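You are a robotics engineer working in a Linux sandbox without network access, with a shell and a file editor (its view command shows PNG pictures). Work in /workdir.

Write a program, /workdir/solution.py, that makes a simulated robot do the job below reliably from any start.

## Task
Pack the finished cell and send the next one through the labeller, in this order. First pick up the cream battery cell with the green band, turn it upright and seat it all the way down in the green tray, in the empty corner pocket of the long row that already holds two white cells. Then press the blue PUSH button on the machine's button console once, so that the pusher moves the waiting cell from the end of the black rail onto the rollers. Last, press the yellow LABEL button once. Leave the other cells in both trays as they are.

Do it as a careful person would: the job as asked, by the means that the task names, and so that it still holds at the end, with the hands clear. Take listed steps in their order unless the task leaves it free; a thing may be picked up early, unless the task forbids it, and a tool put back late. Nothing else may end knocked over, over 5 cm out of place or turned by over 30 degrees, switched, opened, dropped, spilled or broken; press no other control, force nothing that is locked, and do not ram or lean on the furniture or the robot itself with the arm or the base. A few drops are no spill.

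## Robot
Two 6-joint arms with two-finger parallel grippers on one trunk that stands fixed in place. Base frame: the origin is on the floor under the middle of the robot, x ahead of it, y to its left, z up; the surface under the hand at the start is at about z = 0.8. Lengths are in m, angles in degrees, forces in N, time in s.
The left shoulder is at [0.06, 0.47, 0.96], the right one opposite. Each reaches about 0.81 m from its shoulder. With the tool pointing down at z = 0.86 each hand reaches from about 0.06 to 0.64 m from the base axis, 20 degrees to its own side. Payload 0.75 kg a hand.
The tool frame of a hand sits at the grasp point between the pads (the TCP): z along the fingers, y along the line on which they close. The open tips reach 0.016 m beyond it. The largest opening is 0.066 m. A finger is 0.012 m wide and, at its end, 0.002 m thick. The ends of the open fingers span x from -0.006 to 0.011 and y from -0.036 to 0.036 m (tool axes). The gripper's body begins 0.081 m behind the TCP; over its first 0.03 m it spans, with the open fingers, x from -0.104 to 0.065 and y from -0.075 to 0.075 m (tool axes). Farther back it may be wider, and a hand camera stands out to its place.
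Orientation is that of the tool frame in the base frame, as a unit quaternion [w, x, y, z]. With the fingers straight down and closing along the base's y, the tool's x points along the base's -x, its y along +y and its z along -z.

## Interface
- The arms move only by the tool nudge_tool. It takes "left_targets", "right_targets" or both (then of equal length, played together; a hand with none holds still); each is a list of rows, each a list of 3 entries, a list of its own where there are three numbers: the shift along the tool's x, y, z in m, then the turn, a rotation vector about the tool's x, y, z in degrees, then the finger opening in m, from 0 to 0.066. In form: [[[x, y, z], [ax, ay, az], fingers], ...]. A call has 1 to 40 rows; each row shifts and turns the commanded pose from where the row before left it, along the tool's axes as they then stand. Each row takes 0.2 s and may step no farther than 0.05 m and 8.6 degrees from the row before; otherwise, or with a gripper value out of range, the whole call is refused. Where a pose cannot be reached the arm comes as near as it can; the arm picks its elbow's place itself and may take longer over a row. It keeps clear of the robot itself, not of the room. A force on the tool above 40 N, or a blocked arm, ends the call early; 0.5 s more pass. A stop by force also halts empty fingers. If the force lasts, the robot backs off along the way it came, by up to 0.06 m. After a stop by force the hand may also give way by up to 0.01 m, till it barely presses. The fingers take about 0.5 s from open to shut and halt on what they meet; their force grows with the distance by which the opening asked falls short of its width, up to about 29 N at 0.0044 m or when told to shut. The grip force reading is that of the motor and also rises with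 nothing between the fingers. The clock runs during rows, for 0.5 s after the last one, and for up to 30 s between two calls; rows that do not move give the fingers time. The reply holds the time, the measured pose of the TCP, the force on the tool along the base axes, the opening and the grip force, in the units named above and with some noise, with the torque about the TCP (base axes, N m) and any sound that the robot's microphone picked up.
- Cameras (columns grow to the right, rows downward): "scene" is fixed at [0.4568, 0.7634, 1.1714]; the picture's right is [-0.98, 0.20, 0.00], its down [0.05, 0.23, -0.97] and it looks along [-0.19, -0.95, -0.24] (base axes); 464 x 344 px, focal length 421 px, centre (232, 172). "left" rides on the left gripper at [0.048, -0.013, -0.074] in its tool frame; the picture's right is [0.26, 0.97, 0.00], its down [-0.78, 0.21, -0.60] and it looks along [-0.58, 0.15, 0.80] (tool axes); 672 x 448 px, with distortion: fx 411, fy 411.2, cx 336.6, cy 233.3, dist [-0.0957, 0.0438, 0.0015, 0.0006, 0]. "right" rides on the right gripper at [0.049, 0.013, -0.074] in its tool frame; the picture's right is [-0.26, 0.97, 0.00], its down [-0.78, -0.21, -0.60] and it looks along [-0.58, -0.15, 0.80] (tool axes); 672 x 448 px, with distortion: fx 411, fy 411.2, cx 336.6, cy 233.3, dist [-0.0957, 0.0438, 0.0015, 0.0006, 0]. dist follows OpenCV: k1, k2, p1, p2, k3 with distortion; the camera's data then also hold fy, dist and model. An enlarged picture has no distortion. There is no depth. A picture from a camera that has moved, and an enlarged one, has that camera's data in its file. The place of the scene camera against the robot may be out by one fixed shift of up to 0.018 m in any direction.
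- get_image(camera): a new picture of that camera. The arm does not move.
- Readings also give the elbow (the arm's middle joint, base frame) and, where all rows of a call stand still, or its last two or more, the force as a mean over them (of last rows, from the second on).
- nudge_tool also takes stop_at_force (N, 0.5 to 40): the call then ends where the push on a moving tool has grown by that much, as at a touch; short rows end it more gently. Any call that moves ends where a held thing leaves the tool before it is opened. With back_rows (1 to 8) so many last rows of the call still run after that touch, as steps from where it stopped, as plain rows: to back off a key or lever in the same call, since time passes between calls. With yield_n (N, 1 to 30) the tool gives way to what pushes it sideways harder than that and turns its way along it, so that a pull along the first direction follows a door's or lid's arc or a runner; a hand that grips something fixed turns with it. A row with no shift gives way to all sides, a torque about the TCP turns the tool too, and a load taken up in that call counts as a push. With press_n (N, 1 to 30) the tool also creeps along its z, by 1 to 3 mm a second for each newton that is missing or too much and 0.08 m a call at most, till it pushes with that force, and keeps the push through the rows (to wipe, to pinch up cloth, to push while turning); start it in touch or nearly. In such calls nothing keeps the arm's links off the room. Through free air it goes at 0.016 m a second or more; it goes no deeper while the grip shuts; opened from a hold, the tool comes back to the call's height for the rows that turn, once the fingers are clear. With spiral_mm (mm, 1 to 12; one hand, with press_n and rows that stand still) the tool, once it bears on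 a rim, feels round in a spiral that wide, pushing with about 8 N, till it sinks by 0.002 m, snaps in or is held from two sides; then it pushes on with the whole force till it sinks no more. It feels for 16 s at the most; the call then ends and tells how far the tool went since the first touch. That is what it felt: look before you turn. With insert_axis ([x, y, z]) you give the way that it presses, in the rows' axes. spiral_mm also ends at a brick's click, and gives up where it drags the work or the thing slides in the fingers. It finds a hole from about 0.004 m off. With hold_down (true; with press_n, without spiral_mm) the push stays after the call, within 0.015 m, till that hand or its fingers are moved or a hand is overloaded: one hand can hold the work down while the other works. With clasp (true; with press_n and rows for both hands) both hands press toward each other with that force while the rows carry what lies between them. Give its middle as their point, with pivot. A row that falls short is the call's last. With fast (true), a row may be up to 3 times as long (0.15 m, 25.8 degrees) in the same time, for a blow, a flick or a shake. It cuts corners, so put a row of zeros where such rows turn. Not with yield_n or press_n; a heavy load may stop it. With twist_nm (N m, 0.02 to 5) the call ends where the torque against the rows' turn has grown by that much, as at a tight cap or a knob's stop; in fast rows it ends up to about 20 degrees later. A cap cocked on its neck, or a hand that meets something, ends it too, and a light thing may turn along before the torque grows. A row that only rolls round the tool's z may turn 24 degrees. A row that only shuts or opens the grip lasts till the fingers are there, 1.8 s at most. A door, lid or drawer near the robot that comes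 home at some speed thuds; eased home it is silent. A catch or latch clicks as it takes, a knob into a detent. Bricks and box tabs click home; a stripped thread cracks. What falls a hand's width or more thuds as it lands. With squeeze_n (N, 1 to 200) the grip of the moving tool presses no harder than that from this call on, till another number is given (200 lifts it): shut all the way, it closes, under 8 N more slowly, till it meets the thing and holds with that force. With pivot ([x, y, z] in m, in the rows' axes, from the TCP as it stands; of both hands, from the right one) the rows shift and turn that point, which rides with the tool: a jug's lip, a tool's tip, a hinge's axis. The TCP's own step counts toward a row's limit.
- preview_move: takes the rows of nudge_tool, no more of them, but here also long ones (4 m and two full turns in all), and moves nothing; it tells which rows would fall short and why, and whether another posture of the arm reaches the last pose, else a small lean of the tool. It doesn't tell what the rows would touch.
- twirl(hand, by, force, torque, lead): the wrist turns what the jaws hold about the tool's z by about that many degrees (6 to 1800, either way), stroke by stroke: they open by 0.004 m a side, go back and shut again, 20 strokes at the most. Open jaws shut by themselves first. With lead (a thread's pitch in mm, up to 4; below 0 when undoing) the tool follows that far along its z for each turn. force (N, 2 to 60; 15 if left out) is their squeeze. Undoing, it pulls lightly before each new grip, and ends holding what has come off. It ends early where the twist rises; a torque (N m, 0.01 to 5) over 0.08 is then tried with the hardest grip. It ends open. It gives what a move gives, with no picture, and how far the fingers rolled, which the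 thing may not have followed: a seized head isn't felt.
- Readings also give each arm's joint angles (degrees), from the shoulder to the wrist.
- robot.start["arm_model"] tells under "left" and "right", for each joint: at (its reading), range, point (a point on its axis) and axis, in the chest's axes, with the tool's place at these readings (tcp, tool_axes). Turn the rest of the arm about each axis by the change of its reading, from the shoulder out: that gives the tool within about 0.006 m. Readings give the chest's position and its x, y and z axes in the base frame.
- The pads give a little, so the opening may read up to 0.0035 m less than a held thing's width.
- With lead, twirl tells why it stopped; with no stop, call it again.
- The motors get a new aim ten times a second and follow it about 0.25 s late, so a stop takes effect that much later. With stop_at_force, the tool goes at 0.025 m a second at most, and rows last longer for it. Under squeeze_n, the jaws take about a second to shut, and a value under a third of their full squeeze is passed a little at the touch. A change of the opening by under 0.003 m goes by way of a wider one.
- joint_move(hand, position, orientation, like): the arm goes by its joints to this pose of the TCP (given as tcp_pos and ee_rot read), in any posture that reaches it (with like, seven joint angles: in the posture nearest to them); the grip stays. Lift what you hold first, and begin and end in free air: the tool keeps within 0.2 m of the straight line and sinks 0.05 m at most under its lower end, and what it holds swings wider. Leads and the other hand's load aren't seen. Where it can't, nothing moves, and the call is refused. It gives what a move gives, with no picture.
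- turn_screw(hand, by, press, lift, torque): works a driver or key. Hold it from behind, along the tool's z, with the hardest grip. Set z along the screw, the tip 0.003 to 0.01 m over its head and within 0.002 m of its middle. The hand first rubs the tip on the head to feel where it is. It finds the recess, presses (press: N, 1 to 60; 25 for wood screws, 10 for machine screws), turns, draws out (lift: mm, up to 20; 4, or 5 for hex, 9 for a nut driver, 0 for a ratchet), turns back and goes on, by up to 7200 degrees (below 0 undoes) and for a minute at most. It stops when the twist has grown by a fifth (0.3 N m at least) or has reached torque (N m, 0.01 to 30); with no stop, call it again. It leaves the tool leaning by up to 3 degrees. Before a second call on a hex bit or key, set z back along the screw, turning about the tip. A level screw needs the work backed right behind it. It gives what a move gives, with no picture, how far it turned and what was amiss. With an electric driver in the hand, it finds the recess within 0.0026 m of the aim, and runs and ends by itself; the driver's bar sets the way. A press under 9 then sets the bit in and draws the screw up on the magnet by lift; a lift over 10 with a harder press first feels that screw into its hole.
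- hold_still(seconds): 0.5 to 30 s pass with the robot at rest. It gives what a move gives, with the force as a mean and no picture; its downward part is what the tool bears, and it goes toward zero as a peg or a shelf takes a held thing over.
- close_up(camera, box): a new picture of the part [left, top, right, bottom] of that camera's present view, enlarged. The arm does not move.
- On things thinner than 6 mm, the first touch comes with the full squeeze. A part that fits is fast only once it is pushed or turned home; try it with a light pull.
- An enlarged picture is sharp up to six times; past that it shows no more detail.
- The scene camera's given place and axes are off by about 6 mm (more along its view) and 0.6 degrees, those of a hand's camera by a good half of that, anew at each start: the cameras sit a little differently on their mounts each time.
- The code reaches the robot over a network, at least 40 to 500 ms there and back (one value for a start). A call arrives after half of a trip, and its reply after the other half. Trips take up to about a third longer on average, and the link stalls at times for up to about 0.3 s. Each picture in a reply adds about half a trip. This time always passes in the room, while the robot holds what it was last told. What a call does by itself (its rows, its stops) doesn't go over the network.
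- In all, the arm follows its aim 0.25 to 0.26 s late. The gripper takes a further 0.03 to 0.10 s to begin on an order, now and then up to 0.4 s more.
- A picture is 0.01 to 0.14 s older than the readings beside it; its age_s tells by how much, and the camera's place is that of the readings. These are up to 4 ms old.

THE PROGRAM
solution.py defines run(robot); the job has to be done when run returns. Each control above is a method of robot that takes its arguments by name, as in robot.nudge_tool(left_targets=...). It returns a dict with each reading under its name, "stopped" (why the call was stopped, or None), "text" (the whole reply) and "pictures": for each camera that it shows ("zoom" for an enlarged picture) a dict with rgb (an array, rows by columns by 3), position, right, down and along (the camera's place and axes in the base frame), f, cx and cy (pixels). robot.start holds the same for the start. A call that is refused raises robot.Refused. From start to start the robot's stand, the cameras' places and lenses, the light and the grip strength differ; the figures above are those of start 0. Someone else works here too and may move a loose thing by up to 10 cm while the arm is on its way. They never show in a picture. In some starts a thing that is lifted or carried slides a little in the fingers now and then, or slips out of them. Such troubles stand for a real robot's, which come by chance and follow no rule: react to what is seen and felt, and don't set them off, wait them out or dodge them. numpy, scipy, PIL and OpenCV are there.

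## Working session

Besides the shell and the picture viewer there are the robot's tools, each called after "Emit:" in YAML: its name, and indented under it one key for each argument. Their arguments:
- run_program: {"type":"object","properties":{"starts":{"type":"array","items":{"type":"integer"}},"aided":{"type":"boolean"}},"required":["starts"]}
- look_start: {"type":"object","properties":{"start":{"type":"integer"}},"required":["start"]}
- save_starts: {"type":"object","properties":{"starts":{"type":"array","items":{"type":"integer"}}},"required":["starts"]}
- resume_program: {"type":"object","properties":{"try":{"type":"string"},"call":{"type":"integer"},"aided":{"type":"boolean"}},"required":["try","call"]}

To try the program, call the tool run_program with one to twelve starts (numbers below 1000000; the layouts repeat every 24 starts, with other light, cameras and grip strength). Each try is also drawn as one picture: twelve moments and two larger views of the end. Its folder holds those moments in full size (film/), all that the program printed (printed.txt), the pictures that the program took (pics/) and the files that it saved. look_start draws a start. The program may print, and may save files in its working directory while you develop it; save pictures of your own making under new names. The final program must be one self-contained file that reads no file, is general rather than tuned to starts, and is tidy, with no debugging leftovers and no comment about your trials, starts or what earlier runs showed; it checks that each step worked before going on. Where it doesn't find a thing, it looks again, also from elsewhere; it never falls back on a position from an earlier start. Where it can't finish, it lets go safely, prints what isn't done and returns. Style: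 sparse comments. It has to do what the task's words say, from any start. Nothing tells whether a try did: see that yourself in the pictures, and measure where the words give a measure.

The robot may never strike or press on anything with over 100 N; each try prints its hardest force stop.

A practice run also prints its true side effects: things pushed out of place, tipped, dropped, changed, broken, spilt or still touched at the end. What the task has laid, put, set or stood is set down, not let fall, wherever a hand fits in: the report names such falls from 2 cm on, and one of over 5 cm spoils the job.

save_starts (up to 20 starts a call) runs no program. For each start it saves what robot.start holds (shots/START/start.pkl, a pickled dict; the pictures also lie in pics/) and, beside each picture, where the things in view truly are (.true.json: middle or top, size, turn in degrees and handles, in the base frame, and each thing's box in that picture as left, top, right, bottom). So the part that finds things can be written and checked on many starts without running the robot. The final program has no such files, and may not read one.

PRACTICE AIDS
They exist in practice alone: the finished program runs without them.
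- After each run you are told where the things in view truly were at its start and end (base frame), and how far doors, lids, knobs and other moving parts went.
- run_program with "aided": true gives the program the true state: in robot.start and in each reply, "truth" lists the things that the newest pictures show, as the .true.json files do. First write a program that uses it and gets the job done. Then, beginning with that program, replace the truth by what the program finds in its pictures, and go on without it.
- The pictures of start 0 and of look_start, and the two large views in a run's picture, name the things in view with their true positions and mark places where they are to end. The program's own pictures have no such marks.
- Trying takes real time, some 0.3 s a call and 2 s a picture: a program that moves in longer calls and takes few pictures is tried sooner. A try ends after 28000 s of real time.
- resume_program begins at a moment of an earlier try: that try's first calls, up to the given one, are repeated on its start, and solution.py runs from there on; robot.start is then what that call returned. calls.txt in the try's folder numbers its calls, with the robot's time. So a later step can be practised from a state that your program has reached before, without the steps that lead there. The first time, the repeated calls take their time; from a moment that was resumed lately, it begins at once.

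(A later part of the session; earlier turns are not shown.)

View /workdir/pics/m1.png

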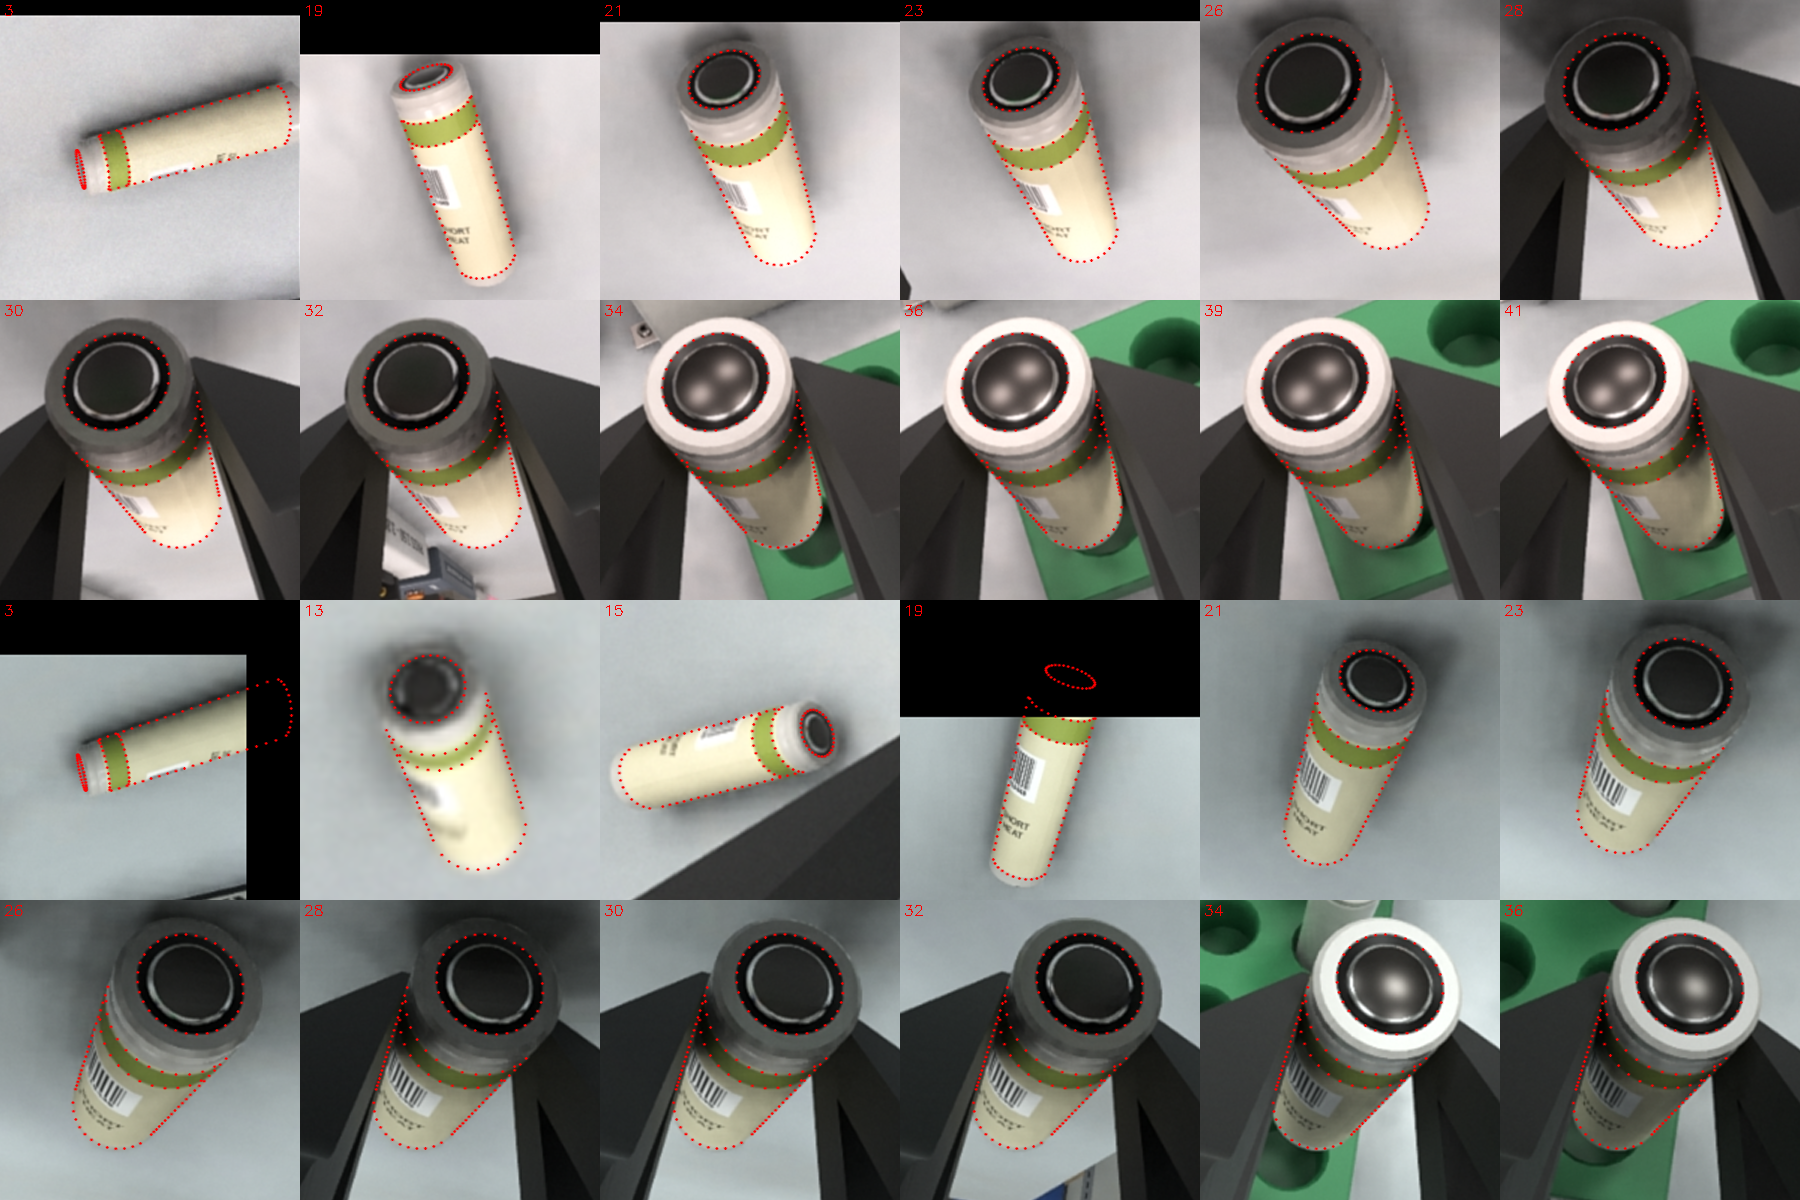

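```bash
cd /workdir && ls && cat build.sh && wc -l src/*.py dev/*.py && cat src/a_geom.py src/b_arm.py
```

```text
build.sh
dev
lst.py
mont.py
pics
runs
shots
solution.py
src
start0
#!/bin/bash
cat src/a_geom.py src/b_arm.py src/c_view.py src/d_tray.py src/e_calib.py "$@" > solution.py
   80 src/a_geom.py
  150 src/b_arm.py
   71 src/c_view.py
   90 src/d_tray.py
   94 src/e_calib.py
  149 src/f_cell.py
   36 dev/base0.py
   24 dev/exp1.py
   38 dev/exp2.py
   56 dev/exp3.py
   34 dev/kin0.py
   31 dev/lib.py
   15 dev/spy.py
   17 dev/t_cell.py
   23 dev/t_err.py
   23 dev/t_err2.py
   65 dev/t_finger.py
   14 dev/t_map.py
   16 dev/t_track.py
   26 dev/t_tray.py
 1052 total
"""Seat the labelled cell in the green tray, then press PUSH and LABEL."""
import itertools

import cv2
import numpy as np
from scipy import ndimage
from scipy.optimize import least_squares
from scipy.spatial.transform import Rotation

TABLE = 0.800
CELL_R, CELL_L = 0.0105, 0.070
TRAY_HALF, TRAY_TOP = np.array([0.041, 0.079]), 0.026
POCKET_R, POCKET_DEPTH = 0.012, 0.023
POCKETS = np.array([[x, y, 0.0] for x in (-0.019, 0.019) for y in (-0.057, -0.019, 0.019, 0.057)])
UP = np.array([0.0, 0.0, 1.0])


class Failed(Exception):
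    pass


# ---------------------------------------------------------------- geometry

def unit(v):
    return v / np.linalg.norm(v, axis=-1, keepdims=True)


def ry(deg):
    c, s = np.cos(np.radians(deg)), np.sin(np.radians(deg))
    return np.array([[c, 0, s], [0, 1, 0], [-s, 0, c]])


def rz(deg):
    c, s = np.cos(np.radians(deg)), np.sin(np.radians(deg))
    return np.array([[c, -s, 0], [s, c, 0], [0, 0, 1]])


def frame(rot=np.eye(3), pos=(0, 0, 0)):
    T = np.eye(4)
    T[:3, :3], T[:3, 3] = rot, pos
    return T


def inv(T):
    return frame(T[:3, :3].T, -T[:3, :3].T @ T[:3, 3])


def apply(T, pts):
    return np.asarray(pts) @ T[:3, :3].T + T[:3, 3]


def twist(v):
    return frame(cv2.Rodrigues(np.asarray(v[3:], float))[0], v[:3])


def rotvec(R):
    return Rotation.from_matrix(R[:3, :3]).as_rotvec()


def shifted(T, d):
    return frame(T[:3, :3], T[:3, 3] + d)


def heading(v):
    return np.degrees(np.arctan2(v[1], v[0]))


def angle(a, b):
    return np.degrees(np.arccos(np.clip(unit(a) @ unit(b), -1, 1)))


def ring(n):
    a = np.arange(n) * 2 * np.pi / n
    return np.c_[np.cos(a), np.sin(a), np.zeros(n)]


def hand_rot(azimuth, tilt):
    """Fingers leaning from straight down toward the azimuth; the camera is above them if tilt < 0."""
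    return rz(azimuth) @ ry(180 - tilt)


# ---------------------------------------------------------------- one arm

OPEN = 0.066
PARK = np.array([40.0, -25, 100, 0, 105, 40])
FRICTION_LAG = np.array([0.2, 1.15, 0.55, 0.35, 0.25, 0.3])  # degrees by which a moving joint trails its aim
SAG = np.array([0, 0.6, 0, 0, 0.3, 0])


class Arm:
    """Joint-space control of one arm. `q` holds the true angles: the motors' plus the calibrated offsets."""

    def __init__(self, robot, side):
        self.robot, self.side, self.sign = robot, side, 1 if side == "right" else -1
        model = robot.start["arm_model"][side]
        points = np.array(model["point"])
        self.shoulder = points[1] + robot.start["chest position"]
        self.upper, self.fore, self.hand = np.linalg.norm(
            [points[3] - points[1], points[5] - points[3], model["tcp"] - points[5]], axis=1)
        self.crook = np.degrees(np.arccos((points[3] - points[1])[2] / self.upper)) - model["at"][1]
        self.limits = np.delete(model["range"], 2, 0)
        self.offsets, self.mount_error = np.zeros(6), np.zeros(6)
        self.read(robot.start)
        self.aim, self.lag, self.grip = self.motors.copy(), FRICTION_LAG.copy(), OPEN
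        self.doubt = np.array([np.diag([0.1, 0.05]) * d * d for d in FRICTION_LAG])
        self.given_mount = inv(self.fk(self.motors)) @ View(robot.start["pictures"][side]).pose

    def fk(self, q):
        s = self.sign
        base = rz(s * q[0])
        fore = base @ ry(q[1] + q[2])
        R = fore @ rz(s * q[3]) @ ry(q[4]) @ rz(s * q[5])
        upper = base @ ry(q[1] + self.crook)
        return frame(R, self.shoulder + self.upper * upper[:, 2] + self.fore * fore[:, 2] + self.hand * R[:, 2])

    def solutions(self, T):
        """Both wrist postures for a pose; out of reach, those of the stretched arm."""
        w = T[:3, 3] - self.hand * T[:3, 2] - self.shoulder
        d, a, b = np.linalg.norm(w), self.upper, self.fore
        inner = np.degrees(np.arccos(np.clip([(a * a + d * d - b * b) / (2 * a * d),
                                              (b * b + d * d - a * a) / (2 * b * d)], -1, 1)))
        slope = np.degrees(np.arccos(w[2] / d))
        lift = slope - inner[0] - self.crook
        M = (rz(heading(w)) @ ry(slope + inner[1])).T @ T[:3, :3]
        bend = np.degrees(np.arccos(np.clip(M[2, 2], -1, 1)))
        s = self.sign
        return [np.array([s * heading(w), lift, slope + inner[1] - lift, s * heading(k * M[:2, 2]), k * bend,
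                          s * heading([-k * M[2, 0], k * M[2, 1]])]) for k in (1, -1)]

    def ik(self, T, near=None):
        near = self.q if near is None else near
        return min(self.solutions(T), key=lambda q: abs(q - near).sum())

    def slack(self, q):
        """Degrees left to the joint limits, to a stretched arm and to a straight or folded wrist."""
        m = q - self.offsets
        return min((m - self.limits[:, 0]).min(), (self.limits[:, 1] - m).min(),
                   (m[2] - 24) / 2, abs(m[4]) - 10, 112 - m[4])

    @property
    def q(self):
        return self.motors + self.offsets

    @property
    def pose(self):
        return self.fk(self.q)

    @property
    def mount(self):
        return self.given_mount @ twist(self.mount_error)

    def read(self, reply):
        w, x, y, z = reply[self.side + "_ee_rot"]
        T = frame(Rotation.from_quat([x, y, z, w]).as_matrix(), reply[self.side + "_tcp_pos"])
        self.motors = self.ik(T, np.delete(reply[self.side + "_joint angles"], 2))
        self.width, self.reply = reply[self.side + "_grip_width"], reply

    def send(self, aims, **options):
        """Play joint aims as rows. False if the robot ended the call early."""
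        for i in range(0, len(aims), 40):
            poses = [self.fk(q) for q in [self.aim] + aims[i:i + 40]]
            steps = [inv(a) @ b for a, b in zip(poses, poses[1:])]
            rows = [[s[:3, 3].tolist(), np.degrees(rotvec(s)).tolist(), self.grip] for s in steps]
            self.read(self.robot.nudge_tool(**{self.side + "_targets": rows}, **options))
            self.aim = aims[i:i + 40][-1].copy()
            if self.reply["stopped"] or abs(self.aim - self.motors).max() > 6:
                self.aim = self.motors - SAG
                self.doubt[:, 0, 0] += FRICTION_LAG ** 2
                return False
        return True

    def aims_along(self, path, speed):
        """Aims that lead each joint by its friction lag, spaced into rows that ease in and out."""
        path = np.array([self.q] + list(path)) - self.offsets
        fine = np.vstack([np.linspace(a, b, 2 + int(abs(b - a).max()))[:-1] for a, b in zip(path, path[1:])]
                         + [path[-1:]])
        poses = [self.fk(q) for q in fine]
        cost = np.cumsum([0] + [max(np.linalg.norm(b[:3, 3] - a[:3, 3]) / 0.03, np.linalg.norm(rotvec(inv(a) @ b)) / 0.09,
                                    1e-6) / speed for a, b in zip(poses, poses[1:])])
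        t = np.linspace(0, 1, 2 + int(1.25 * cost[-1] + min(2 * cost[-1], 2)))
        t = (0.5 * t + 0.25 - 0.25 * np.cos(np.pi * t)) * cost[-1]
        rows = np.array([np.interp(t, cost, fine[:, j]) for j in range(6)]).T
        ways, held = [], rows[0]
        for q, ahead in zip(rows[1:], list(rows[2:]) + [rows[-1]]):
            way = np.where(abs(ahead - held) > 0.03, np.sign(ahead - held), ways[-1] if ways else 0)
            held = np.where(abs(q - held) > 0.03, q, held)
            ways.append(way)
        return [q - SAG + w * self.lag for q, w in zip(rows[1:], ways)], ways[-1], cost[-1] * speed

    def follow(self, path, speed=1.0, free=True):
        """Move through true joint postures, then take the strain off so that the arm does not creep."""
        aims, way, size = self.aims_along(path, speed)
        goal = path[-1] - self.offsets
        if not self.send(aims + [aims[-1], goal - SAG]):
            return False
        if free:
            self.learn(self.motors - goal, way, size)
        return True

    def learn(self, miss, way, size):
        """Kalman update of each joint's aim and lag from where it came to rest."""
        for j in np.flatnonzero(way):
            P = self.doubt[j] + np.diag([0.002 + 0.02 * min(size, 10), 0.001]) * FRICTION_LAG[j] ** 2
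            h = np.array([1, -way[j]])
            gain = P @ h / (h @ P @ h + 0.002 + 0.01 * FRICTION_LAG[j] ** 2)
            self.doubt[j] = P - np.outer(gain, h @ P)
            self.aim[j] += gain[0] * miss[j]
            self.lag[j] = np.clip(self.lag[j] + gain[1] * miss[j], 0.3 * FRICTION_LAG[j], 2 * FRICTION_LAG[j])

    def line(self, goal, start=None):
        """Postures along a straight line of the tool."""
        path = [self.q if start is None else start]
        A = self.fk(path[0])
        turn, shift = rotvec(inv(A) @ goal), goal[:3, 3] - A[:3, 3]
        n = 1 + int(max(np.linalg.norm(shift) / 0.015, np.linalg.norm(turn) / 0.1))
        for t in np.arange(1, n + 1) / n:
            path.append(self.ik(shifted(A @ twist(np.r_[0, 0, 0, turn * t]), shift * t), path[-1]))
        return path[1:]

    def set_grip(self, width, **options):
        self.grip = width
        return self.send([self.aim] * 3, **options)

    def look(self):
        """A picture from the hand camera, with the calibrated pose."""
        view = View(self.robot.get_image(camera=self.side)["pictures"][self.side])
        view.motors = self.motors = self.ik(view.pose @ inv(self.given_mount), self.motors)
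        view.pose = self.pose @ self.mount
        return view
```

```bash
cd /workdir && cat src/c_view.py src/d_tray.py src/e_calib.py
```

```text
# ---------------------------------------------------------------- pictures

class View:
    """A picture with its camera; `pose` maps camera to base frame."""

    def __init__(self, pic):
        rgb = cv2.GaussianBlur(np.asarray(pic["rgb"], np.float32), (0, 0), 0.8)
        few = rgb[::4, ::4].reshape(-1, 3)
        grey = few[(few.min(1) > 0.75 * few.max(1)) & (few.max(1) > 80) & (few.max(1) < 245)]
        self.rgb = rgb / np.median(grey / grey.mean(1, keepdims=True), 0) if len(grey) > 100 else rgb
        self.h, self.w = self.rgb.shape[:2]
        self.K = np.array([[pic["f"], 0, pic["cx"]], [0, pic.get("fy", pic["f"]), pic["cy"]], [0, 0, 1]], float)
        self.dist = np.array(pic.get("dist", np.zeros(5)), float)
        axes = Rotation.from_matrix(np.c_[pic["right"], pic["down"], pic["along"]]).as_matrix()
        self.pose = frame(axes, pic["position"])

    def pixels(self, pts):
        """Pixels of points given in the camera's frame."""
        z = np.maximum(pts[..., 2], 1e-3)
        x, y = np.clip(pts[..., 0] / z, -3, 3), np.clip(pts[..., 1] / z, -3, 3)
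        k1, k2, p1, p2 = self.dist[:4]
        r2 = x * x + y * y
        k = 1 + k1 * r2 + k2 * r2 * r2
        u = x * k + 2 * p1 * x * y + p2 * (r2 + 2 * x * x)
        v = y * k + 2 * p2 * x * y + p1 * (r2 + 2 * y * y)
        return np.stack([u * self.K[0, 0] + self.K[0, 2], v * self.K[1, 1] + self.K[1, 2]], -1)

    def project(self, pts):
        return self.pixels(apply(inv(self.pose), pts))

    def rays(self, px):
        xy = cv2.undistortPoints(np.asarray(px, float).reshape(-1, 1, 2), self.K, self.dist)[:, 0]
        return unit(np.c_[xy, np.ones(len(xy))])

    def on_plane(self, px, z):
        d = self.rays(px) @ self.pose[:3, :3].T
        return self.pose[:3, 3] + d * ((z - self.pose[2, 3]) / np.minimum(d[:, 2:], -1e-3))

    def outline(self, pts, along, out):
        """Pixels and outward normals of edge points that run along and face out as given (camera frame)."""
        px = self.pixels(pts)
        normal = unit((self.pixels(pts + 1e-4 * along) - px)[:, ::-1] * [1, -1] + 1e-12)
        return px, normal * np.sign((normal * (self.pixels(pts + 1e-4 * out) - px)).sum(1))[:, None]

    def inside(self, px, margin=2):
        return (px >= margin).all(-1) & (px[..., 0] < self.w - margin) & (px[..., 1] < self.h - margin)


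def sample(img, px):
    if img.ndim == 3:
        return np.stack([sample(img[..., c], px) for c in range(img.shape[2])], -1)
    return ndimage.map_coordinates(img, [px[..., 1], px[..., 0]], output=np.float32, order=1, mode="nearest")


def blobs(mask, least):
    """Pixel lists of the connected regions, largest first."""
    n, labels, stats, _ = cv2.connectedComponentsWithStats(mask.astype(np.uint8))
    order = sorted((i for i in range(1, n) if stats[i, 4] >= least), key=lambda i: -stats[i, 4])
    return [np.argwhere(labels == i)[:, ::-1].astype(float) for i in order[:12]]


def falling_edges(img, px, normal, reach):
    """Offset and size of the steepest fall of img along each normal."""
    t = np.arange(-reach - 1, reach + 1.01, 0.5)
    prof = sample(img, px[:, None] + normal[:, None] * t[:, None])
    fall = prof[:, :-4] - prof[:, 4:]
    k = np.clip((fall * (1 - 0.4 * (t[2:-2] / reach) ** 2)).argmax(1), 1, fall.shape[1] - 2)
    a, b, c = (fall[np.arange(len(k)), k + j] for j in (-1, 0, 1))
    return t[k + 2] + 0.5 * np.clip(0.5 * (a - c) / np.minimum(a - 2 * b + c, -1e-6), -1, 1), b


# ---------------------------------------------------------------- the green tray

def tray_edges():
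    """Points on the edges of the tray's top, each with the way off the top."""
    pts, out = [], []
    for c in POCKETS:
        pts.append(c + POCKET_R * ring(28))
        out.append(-ring(28))
    for axis, sign in itertools.product((0, 1), (-1, 1)):
        t = np.arange(-TRAY_HALF[1 - axis] + 0.004, TRAY_HALF[1 - axis] - 0.003, 0.003)
        side, way = np.zeros((len(t), 3)), np.zeros((len(t), 3))
        side[:, axis], side[:, 1 - axis], way[:, axis] = sign * TRAY_HALF[axis], t, sign
        pts.append(side)
        out.append(way)
    return np.vstack(pts), np.vstack(out)


def greenness(view):
    r, g, b = np.moveaxis(view.rgb, -1, 0)
    amount = g - (r + b) / 2
    return amount, (g - r > 0.22 * g + 4) & (g - b > 0.12 * g + 2) & (b > 0.75 * r)


def guess_trays(view):
    """Rough frames of the tray's top, from matching its plan to the picture seen from above."""
    amount, green = greenness(view)
    found = blobs(green, 300)
    if not found:
        return []
    level = np.percentile(amount[found[0][:, 1].astype(int), found[0][:, 0].astype(int)], 70)
    centre = np.median(view.on_plane(found[0][::5], TABLE + TRAY_TOP), 0)
    step, n, m = 0.002, 85, 45
    gx, gy = np.meshgrid(np.arange(-n, n + 1) * step, np.arange(-n, n + 1) * step)
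    tx, ty = (a[n - m:n + m + 1, n - m:n + m + 1] for a in (gx, gy))
    top = (abs(tx) < TRAY_HALF[0]) & (abs(ty) < TRAY_HALF[1])
    hole = np.min([np.hypot(tx - c[0], ty - c[1]) for c in POCKETS], 0) < POCKET_R
    plan = np.where(top, np.where(hole, -2.0, 1.0), -1.0).astype(np.float32)
    plan = plan[:, m - 28:m + 29].copy()
    face = np.clip((amount / level - 0.55) / 0.3, 0, 1) * green
    seen = (face - 0.35 * ((view.rgb.max(-1) > 90) | green) * (1 - face)).astype(np.float32)
    best = []
    for yaw, dz in itertools.product(range(-90, 90, 5), (-0.02, 0, 0.02)):
        mid = view.pose[:3, 3] + (centre - view.pose[:3, 3]) * (1 + dz / (centre[2] - view.pose[2, 3]))
        px = view.project(np.stack([gx, gy, 0 * gx], -1) @ rz(yaw).T + mid).astype(np.float32)
        score = cv2.matchTemplate(cv2.remap(seen, px, None, cv2.INTER_LINEAR), plan, cv2.TM_CCORR)
        _, peak, _, (i, j) = cv2.minMaxLoc(score)
        best.append((peak, frame(rz(yaw), mid + rz(yaw) @ [(i + 28 - n) * step, (j + m - n) * step, 0])))
    best.sort(key=lambda b: -b[0])
    return [T for _, T in best[:4]]


def fit_tray(view, guess, reaches=(12, 8, 5, 3, 2)):
    """The tray's top in the camera's frame, and how many edge points bear it out."""
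    amount, green = greenness(view)
    pts, out = tray_edges()
    near_green = cv2.dilate(green.astype(np.float32), np.ones((3, 3)))
    start = T = inv(view.pose) @ guess
    level = np.percentile(amount[green], 70) if green.any() else np.inf
    for reach in reaches:
        px, normal = view.outline(apply(T, pts), np.cross(UP, out) @ T[:3, :3].T, out @ T[:3, :3].T)
        offset, fall = falling_edges(amount, px, normal, reach)
        hit = px + normal * offset[:, None]
        ok = view.inside(hit, 4) & (fall > 0.07 * level) & (sample(amount, hit - 3 * normal) > 0.5 * level)
        rim = np.arange(len(pts)) < 28 * len(POCKETS)
        ok &= ~rim | (sample(near_green, hit + 3 * normal) > 0.5) | (sample(view.rgb[..., 1], hit + 3 * normal) < 60)
        if ok.sum() < 40:
            return None, 0

        def misfit(v):
            moved = T @ twist(v)
            err = ((view.pixels(apply(moved, pts[ok])) - hit[ok]) * normal[ok]).sum(1)
            drift = inv(start) @ moved
            return np.r_[err, drift[:3, 3] / 0.02, drift[[2, 2, 1], [0, 1, 0]] / 0.06]

        fit = least_squares(misfit, np.zeros(6), loss="cauchy", f_scale=max(0.5, reach / 5),
                            x_scale=[0.001] * 3 + [0.01] * 3, max_nfev=15)
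        T = T @ twist(fit.x)
    return T, int((abs(fit.fun[:-6]) < 1.0).sum())


def find_tray(view, guess=None):
    """The tray's top in the camera's frame, or None."""
    if guess is not None:
        T, support = fit_tray(view, guess)
        if support > 150:
            return T
    T, support = max((fit_tray(view, g) for g in guess_trays(view)), key=lambda f: f[1], default=(None, 0))
    return T if support > 110 else None


# ---------------------------------------------------------------- calibration

def finger_outline(width):
    """Points on the outline of both fingertips in the tool frame, with the way along the outline."""
    edges = np.array([[[12.3, 12.0, -4.0], [8.3, 2.9, 16.0]],
                      [[8.3, 0.4, 16.0], [-1.6, 0.4, 16.0]],
                      [[-1.6, 0.4, 16.0], [-12.1, 3.3, -14.0]]]) / 1000 + [0, width / 2, 0]
    t = np.linspace(0.15, 0.85, 8)[:, None]
    pts, ways = [], []
    for side in (-1, 1):
        for a, b in edges * [1, side, 1]:
            pts.append(a + (b - a) * t)
            ways.append(np.tile(-side * unit(b - a), (len(t), 1)))
    return np.vstack(pts), np.vstack(ways)


def find_fingers(views, mount):
    """Edge pixels and normals of the open fingertips, which stay dark in all pictures of one hand."""
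    view, img = views[0], np.max([v.rgb.mean(-1) for v in views], 0)
    pts, ways = finger_outline(OPEN)
    local = apply(inv(mount), pts)
    normal = unit((view.pixels(apply(inv(mount), pts + 1e-4 * ways)) - view.pixels(local))[:, ::-1] * [1, -1])
    grid = np.array(list(itertools.product(np.arange(-12, 12.1, 1.0) / 1000, repeat=3)))
    px = view.pixels(local + grid[:, None])
    light = np.minimum(img, 130)
    px = px[(sample(light, px + 3 * normal) - sample(light, px - 3 * normal)).sum(1).argmax()]
    offset, fall = falling_edges(-img, px, normal, 5)
    ok = fall > 25
    return (view, pts[ok], (px + normal * offset[:, None])[ok], normal[ok]) if ok.sum() > 28 else None


class Calibration:
    """Joint offsets and camera mounts that make all sightings of the tray and the fingertips agree."""

    SIGHT = np.r_[0.0007, 0.0007, 0.0009, np.radians([0.35, 0.35, 0.25])]
    PRIOR = np.r_[1.2, 1.0, 1.2, 2.5, 2.0, 2.5, [0.004] * 3, np.radians([0.3] * 3)]

    def __init__(self, arms):
        self.arms, self.sightings, self.fingers = arms, [], {}
        self.places = []

    @property
    def tray(self):
        x, y, yaw = self.places[-1]
        return frame(rz(yaw), (x, y, TABLE + TRAY_TOP))

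    def misfit(self, x, sightings):
        errors = {arm: x[12 * i:12 * i + 12] for i, arm in enumerate(self.arms)}
        mounts = {arm: arm.given_mount @ twist(e[6:]) for arm, e in errors.items()}
        places = x[12 * len(self.arms):].reshape(-1, 3)
        out = [e / self.PRIOR for e in errors.values()]
        for arm, motors, seen, k in sightings:
            place = frame(rz(places[k, 2]), (*places[k, :2], TABLE + TRAY_TOP))
            E = inv(place) @ arm.fk(motors + errors[arm][:6]) @ mounts[arm] @ seen
            out.append(np.r_[E[:3, 3], E[[2, 0, 1], [1, 2, 0]]] / self.SIGHT)
        for arm, (view, pts, hit, normal) in self.fingers.items():
            err = ((view.pixels(apply(inv(mounts[arm]), pts)) - hit) * normal).sum(1)
            out.append(np.arcsinh(err) / 2.5)
        return np.concatenate(out)

    def solve(self, sightings, places):
        x = np.concatenate([np.r_[a.offsets, a.mount_error] for a in self.arms] + list(places))
        scale = np.r_[np.tile(self.PRIOR, len(self.arms)), np.tile([0.01, 0.01, 2], len(places))]
        return least_squares(self.misfit, x, args=(sightings,), x_scale=scale, max_nfev=8)

    def adopt(self, fit):
        for i, arm in enumerate(self.arms):
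            arm.offsets, arm.mount_error = fit.x[12 * i:12 * i + 6], fit.x[12 * i + 6:12 * i + 12]
        self.places = list(fit.x[12 * len(self.arms):].reshape(-1, 3))

    def add_fingers(self, arm, found):
        self.fingers[arm] = found
        self.adopt(self.solve(self.sightings, self.places))

    def add_tray(self, arm, view, seen):
        """Take in a sighting. False if it does not fit the earlier ones, so that the tray has been moved."""
        now = view.pose @ seen
        if self.places and now[:3, 0] @ self.tray[:3, 0] < 0:
            seen, now = seen @ frame(rz(180)), now @ frame(rz(180))
        still = bool(self.places)
        if still:
            before = self.solve(self.sightings, self.places).cost
            sightings = self.sightings + [(arm, view.motors, seen, len(self.places) - 1)]
            fit = self.solve(sightings, self.places)
            still = fit.cost - before < 25
        if not still:
            sightings = self.sightings + [(arm, view.motors, seen, len(self.places))]
            fit = self.solve(sightings, self.places + [np.r_[now[:2, 3], heading(now[:, 0])]])
        self.sightings = sightings
        self.adopt(fit)
        view.pose = arm.fk(view.motors + arm.offsets) @ arm.mount
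        return still
```

```bash
cd /workdir && cat src/f_cell.py dev/spy.py dev/exp3.py dev/lib.py; cat mont.py; nproc
```

```text
# ---------------------------------------------------------------- the labelled cell
# A cell's frame has its origin in the middle of its foot and z toward the banded end.

LABEL_FOOT, BAND_LOW, BAND_HIGH = 0.004, 0.055, 0.062
CAP_RING, CAP_HEIGHT = 0.0074, 0.070


def cell_frame(foot, axis):
    x = unit(np.cross(np.eye(3)[abs(axis).argmin()], axis))
    return frame(np.c_[x, np.cross(axis, x), axis], foot)


def middle(cell):
    return apply(cell, [0, 0, CELL_L / 2])


def cell_colours(view):
    """Per pixel: how yellow it is, how much like the green band, and how bright."""
    if not hasattr(view, "cell_colours"):
        r, g, b = np.moveaxis(view.rgb, -1, 0)
        yellow = (np.minimum(r, g) - b) / (view.rgb.max(-1) + 20)
        band = np.clip((yellow - 0.2) / 0.12, 0, 1) * np.clip(((g - r) / (g + 20) + 0.03) / 0.05, 0, 1)
        view.cell_colours = np.clip(yellow, 0, 0.45), band, np.log(view.rgb.mean(-1) + 15)
    return view.cell_colours


def facing(foot, axis):
    """For cells in the camera's frame: the side toward the camera, the way across it, and the angle to the limb."""
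    eye = (foot * axis).sum(-1, keepdims=True) * axis - foot
    reach = np.linalg.norm(eye, axis=-1, keepdims=True) + 1e-9
    return eye / reach, np.cross(axis, eye / reach), np.arccos(np.minimum(CELL_R / reach, 1))


def cell_scores(view, foot, axis):
    """How well the colours fit each of many cell poses (camera frame); a good fit is above 1."""
    yellow, band, bright = cell_colours(view)
    front, across, limb = facing(foot, axis)

    def at(img, heights, turns, radius=CELL_R):
        h, t = (a.ravel() for a in np.meshgrid(heights, turns))
        a = (t * limb if radius >= CELL_R else t * np.ones_like(limb))[..., None]
        pts = foot[:, None] + h[:, None] * axis[:, None] + radius * (np.cos(a) * front[:, None] + np.sin(a) * across[:, None])
        return sample(img, view.pixels(pts)).mean(1)

    cream = np.minimum(yellow / 0.14, 1) * (1 - band)
    label = np.linspace(LABEL_FOOT + 0.004, BAND_LOW - 0.004, 5)
    spread, circle = np.linspace(-0.7, 0.7, 5), np.arange(8) * np.pi / 4
    score = at(band, [BAND_LOW + 0.002, BAND_HIGH - 0.002], spread) + at(cream, label, spread)
    score -= at(cream + band, label, [-1, 1], CELL_R + 0.003) + 0.5 * at(cream + band, [-0.004, CELL_L - 0.003], spread)
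    cap = at(bright, [CELL_L], circle, 0.009) - at(bright, [CELL_L], circle, 0.006)
    return score + 0.5 * np.clip(cap, 0, 1) * (((foot + CELL_L * axis) * axis).sum(1) < 0)


def cell_edges(cell):
    """Visible edges of a cell (camera frame): points, tangents, ways out, and which of them ring the terminal."""
    foot, axis = cell[:3, 3], cell[:3, 2]
    front, across, limb = facing(foot, axis)
    radial = lambda a: np.cos(a)[:, None] * front + np.sin(a)[:, None] * across
    h = np.tile(np.linspace(LABEL_FOOT + 0.002, BAND_HIGH - 0.001, 20), 2)[:, None]
    side, arc, rim = radial(np.repeat([-1, 1], 20) * limb), radial(np.linspace(-0.8, 0.8, 12) * limb), radial(np.arange(32) * np.pi / 16)
    parts = [(foot + h * axis + CELL_R * side, side * 0 + axis, side)]
    for height, way in ((LABEL_FOOT, -1), (BAND_LOW, -1), (BAND_HIGH, 1)):
        parts.append((foot + height * axis + CELL_R * arc, np.cross(axis, arc), arc * 0 + way * axis))
    parts.append((foot + CAP_HEIGHT * axis + CAP_RING * rim, np.cross(axis, rim), rim))
    pts, along, out = (np.vstack(p) for p in zip(*parts))
    return pts, along, out, np.arange(len(pts)) >= len(pts) - len(rim)


def fit_cell(view, cell, prior):
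    """Refine a cell's pose (camera frame) on its edges, with the residuals of `prior`; and the share that fits."""
    yellow, _, bright = cell_colours(view)
    scale = view.K[0, 0] / np.linalg.norm(middle(cell))
    pivot = frame(pos=(0, 0, CELL_L / 2))
    for reach in np.maximum(np.array([0.003, 0.002, 0.001, 0.0007]) * scale, (3, 3, 2, 2)):
        pts, along, out, cap = cell_edges(cell)
        px, normal = view.outline(pts, along, out)
        offset, fall = np.where(cap, falling_edges(-0.15 * bright, px, normal, reach), falling_edges(yellow, px, normal, reach))
        hit = px + normal * offset[:, None]
        shown = view.inside(px, 3) & (~cap | (unit(pts[-1]) @ cell[:3, 2] < -0.35))
        ok = shown & (fall > 0.02)
        if ok.sum() < 20:
            return cell, 0.0
        weight = np.clip(fall[ok] / 0.06, 0, 1)

        def moved(v):
            return cell @ pivot @ twist(np.r_[v, 0]) @ inv(pivot)

        def misfit(v):
            T = moved(v)
            err = ((view.pixels(cell_edges(T)[0][ok]) - hit[ok]) * normal[ok]).sum(1)
            return np.r_[weight * np.arcsinh(err), prior(T)]

        fit = least_squares(misfit, np.zeros(5), loss="soft_l1", x_scale=[0.001] * 3 + [0.02] * 2, max_nfev=12)
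        cell = moved(fit.x)
    return cell, (abs(fit.fun[:ok.sum()]) < weight * 1.2).sum() / max(shown.sum(), 60)


def best_cell(view, foot, axis, prior):
    """The best of many guesses (camera frame), refined; or None."""
    scores = cell_scores(view, foot, axis)
    k = scores.argmax()
    if scores[k] < 0.6:
        return None
    cell, share = fit_cell(view, cell_frame(foot[k], axis[k]), prior)
    view.note = scores[k], share, cell_scores(view, cell[None, :3, 3], cell[None, :3, 2])[0]
    return cell if share > 0.4 and view.note[2] > 0.7 else None


def find_held_cell(view, mount):
    """The cell between the fingers, in the tool frame, or None."""
    lean, slide, depth = (a.ravel()[:, None] for a in np.meshgrid(
        np.radians(np.arange(-30, 150, 3)), np.arange(0.002, 0.056, 0.002), np.arange(-0.004, 0.019, 0.002)))
    axis = np.hstack([np.sin(lean), 0 * lean, -np.cos(lean)])
    foot = [0.003, 0, 0] + depth * np.hstack([np.cos(lean), 0 * lean, np.sin(lean)]) - (CELL_L - slide) * axis

    def prior(T):
        held = mount @ T
        return [apply(held, [0, 0, 0.05])[1] / 0.001, held[1, 2] / 0.03]

    cell = best_cell(view, apply(inv(mount), foot), axis @ mount[:3, :3], prior)
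    return None if cell is None else mount @ cell


def find_resting_cell(view, heights):
    """The cell lying or standing on a surface at one of these heights, in the base frame, or None."""
    _, band, _ = cell_colours(view)
    found, back = [], inv(view.pose)
    for spot, floor, standing in itertools.product(blobs(band > 0.5, 25)[:4], heights, (False, True)):
        mid = (BAND_LOW + BAND_HIGH) / 2
        z = floor + (mid if standing else CELL_R)
        centre = np.median(view.on_plane(spot, z + (0 if standing else 0.6 * CELL_R)), 0)
        if np.linalg.norm(centre[:2] - view.pose[:2, 3]) > 0.5:
            continue
        steps = np.arange(-0.012, 0.0121, 0.002)
        spots = np.array([[centre[0] + a, centre[1] + b, z] for a in steps for b in steps])
        ways = UP[None] if standing else ring(72)
        axis = np.repeat(ways, len(spots), 0)
        foot = np.tile(spots, (len(ways), 1)) - mid * axis

        def prior(T):
            W = view.pose @ T
            return np.r_[(apply(W, [0, 0, mid])[2] - z) / 0.0015, (W[:2, 2] if standing else W[2:3, 2]) / 0.015]

        cell = best_cell(view, apply(back, foot), axis @ back[:3, :3].T, prior)
        if cell is not None:
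            found.append((view.note[1] + view.note[2] - 0.1 * np.sum(prior(cell) ** 2), view.pose @ cell))
    return max(found, key=lambda f: f[0])[1] if found else None


# ---- development wrapper: logs every reply
import pickle as _pk
class Spy:
    def __init__(s,robot):
        s._r=robot; s.start=robot.start; s.Refused=robot.Refused; s.log=[('start',{},robot.start)]; s.truth={}; s.t=0; s._see(robot.start)
    def _see(s,r):
        s.t=r.get('time_s',s.t)
        for x in r.get('truth') or []:
            s.truth[x['name']]=x
    def __getattr__(s,n):
        def f(**kw):
            r=getattr(s._r,n)(**kw); s.log.append((n,kw,r)); s._see(r); return r
        return f
    def save(s): _pk.dump(s.log,open('log.pkl','wb'))
def run(robot):
    np.set_printoptions(precision=1,suppress=True,linewidth=200)
    robot=Spy(robot)
    try: main(robot)
    finally: robot.save()
def aim(arm,target,az,tilt,dist,up=10):
    M=arm.mount; d=np.cos(np.radians(up))*M[:3,2]-np.sin(np.radians(up))*M[:3,1]
    R=hand_rot(az,tilt)
    return frame(R,target-R@(M[:3,3]+d*dist))
def main(robot):
    L,R=Arm(robot,'left'),Arm(robot,'right'); cal=Calibration([L,R])
    tc=np.array(robot.truth['green finished tray']['centre'])
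    def go(A,T,tag,lin=True,speed=1,free=True):
        ok=A.follow(A.line(T) if lin else [A.solutions(T)[0]],speed,free)
        print(tag,ok,'miss',1000*(A.pose[:3,3]-T[:3,3]),np.degrees(rotvec(inv(T)@A.pose)),A.reply['stopped'] or '')
    def cell(): 
        c=robot.truth['labelled cell']; return c['centre'],c['yaw'],c['tilt']
    R.follow([PARK])
    for A,vs in ((L,[(-40,20,.32),(-70,15,.28),(90,-55,.25)]),(R,[(40,15,.32),(90,20,.28),(180,-45,.25)])):
        views=[]
        for az,tilt,d in vs:
            go(A,aim(A,tc,az,tilt,d),'view',False); v=A.look(); views.append(v)
            T=find_tray(v); s=cal.add_tray(A,v,T)
        cal.add_fingers(A,find_fingers(views,A.mount)); print(A.side,s,A.offsets,A.mount_error[:3]*1000,cal.places[-1]*[1000,1000,1])
        A.follow([PARK])
    shift=cal.tray[:3,3]-tc; shift[2]=0
    W=frame(rz(cal.places[-1][2]),cal.tray[:3,3])@inv(frame(np.eye(3),np.r_[tc[:2],0.826]))
    A=L if tc[1]>-0.06 else R
    def grasp():
        c=np.array(robot.truth['labelled cell']['centre'])
        return W@frame(hand_rot(90,35),[c[0],c[1]-0.020,TABLE+0.0205])
    G=grasp()
    go(A,shifted(G,[0,0,0.12])@frame(ry(20)),'above',False); A.look(); print(cell())
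    G=grasp()
    go(A,shifted(G,[0,-0.025,0.05]),'hover'); A.look(); print(cell())
    G=grasp()
    go(A,shifted(G,[0,-0.012,0.02]),'near'); A.look(); print(cell())
    G=grasp()
    go(A,G,'at'); go(A,G,'at'); A.look(); print(cell())
    A.set_grip(0); print('grip',A.width,A.reply[A.side+'_grip_force']); A.look(); print(cell())
    go(A,shifted(G,[0,0,0.03]),'lift',speed=.5); A.look(); print(cell(),A.width)
    held=inv(G)@W@frame(np.array([[1,0,0],[0,0,-1],[0,1,0.]]),np.array(robot.truth['labelled cell']['centre'])*[1,1,0]+[0,0.035,TABLE+CELL_R])
    az=90 if A is L else 170
    Rp=W[:3,:3]@hand_rot(az,-55)
    pk=apply(W,np.r_[robot.truth['green finished tray pocket two']['top'][:2],0.826])
    def at(h): return frame(Rp,pk+[0,0,h]-Rp@held[:3,3])
    go(A,shifted(G,[0,0,0.09]),'lift'); A.look(); print(cell(),A.width)
    go(A,at(0.05),'turned',False); v=A.look(); print(cell(),A.width)
    go(A,at(0.02),'20'); v=A.look(); print(cell(),A.width)
    go(A,at(0.005),'5'); go(A,at(0.005),'5'); v=A.look(); print(cell(),A.width)
    go(A,at(-0.008),'-8',speed=.2,free=False); v=A.look(); print(cell(),A.width)
    if cell()[0][2]>0.858: 
        go(A,at(0.03),'up'); return
    go(A,at(-0.025),'-25',speed=.2,free=False); v=A.look(); print(cell(),A.width)
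    A.set_grip(0.04); A.look(); print(cell())
    go(A,shifted(at(0.02),-0.03*Rp[:,2]),'back');A.set_grip(OPEN); A.look(); print(cell())
import sys,pickle,time,glob
sys.path.insert(0,'/workdir/dev')
import kin0
for _f in sorted(glob.glob('/workdir/src/[a-z]_*.py')): exec(compile(open(_f).read(),_f,'exec'))
np.set_printoptions(precision=2,suppress=True,linewidth=200)
class Rb:
    def __init__(s,start): s.start=start
def calibrated(run):
    """views of a Spy log, with poses in the true base frame, and the truth at that time"""
    log=pickle.load(open(run+'/log.pkl','rb')); rb=Rb(log[0][2])
    arms={h:Arm(rb,h) for h in ('left','right')}; cal=Calibration(list(arms.values()))
    V=[]; truth={x['name']:x for x in log[0][2].get('truth',[])}; t0=dict(truth); width={'left':.066,'right':.066}
    for i,(n,kw,r) in enumerate(log):
        for x in r.get('truth') or []: truth[x['name']]=x
        for h in width: width[h]=r.get(h+'_grip_width',width[h])
        if n=='get_image' and kw['camera']!='scene':
            a=arms[kw['camera']]; v=View(r['pictures'][a.side]); v.arm=a; v.i=i; v.truth=dict(truth); v.width=width[a.side]; v.raw=r['pictures'][a.side]['rgb']
            v.motors=a.ik(v.pose@inv(a.given_mount),np.array([55,30,80,0,70,0.])); V.append(v)
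    for a in arms.values():
        vs=[v for v in V if v.arm is a and v.width>0.064][:3]
        for v in vs:
            T=find_tray(v)
            if T is not None: cal.add_tray(a,v,T)
        if len(vs)>1: cal.add_fingers(a,find_fingers(vs,a.mount))
    W=np.eye(4)
    if 'green finished tray' in t0:
        c=cal.tray if cal.tray[0,0]>0 else cal.tray@frame(rz(180))
        W=frame(np.eye(3),np.r_[t0['green finished tray']['centre'][:2],.826])@inv(c)
    for v in V:
        v.tool=W@v.arm.fk(v.motors+v.arm.offsets); v.pose=v.tool@v.arm.mount
    return V
import sys,cv2,numpy as np,os
out=sys.argv[1]; cols=int(sys.argv[2]); w=int(sys.argv[3]); fs=sys.argv[4:]
h=int(w*2/3)
ims=[]
for f in fs:
    im=cv2.imread(f); s=min(w/im.shape[1],h/im.shape[0])
    im=cv2.resize(im,None,fx=s,fy=s,interpolation=cv2.INTER_AREA if s<1 else cv2.INTER_CUBIC)
    c=np.zeros((h,w,3),np.uint8); c[:im.shape[0],:im.shape[1]]=im[:h,:w]
    p=f.split('/'); cv2.putText(c,(p[1][:14]+' ' if len(p)>2 else '')+p[-1][:-4],(4,14),0,0.45,(0,0,255),1)
    ims.append(c)
while len(ims)%cols: ims.append(np.zeros((h,w,3),np.uint8))
cv2.imwrite(out,np.vstack([np.hstack(ims[i:i+cols]) for i in range(0,len(ims),cols)]))
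2
```

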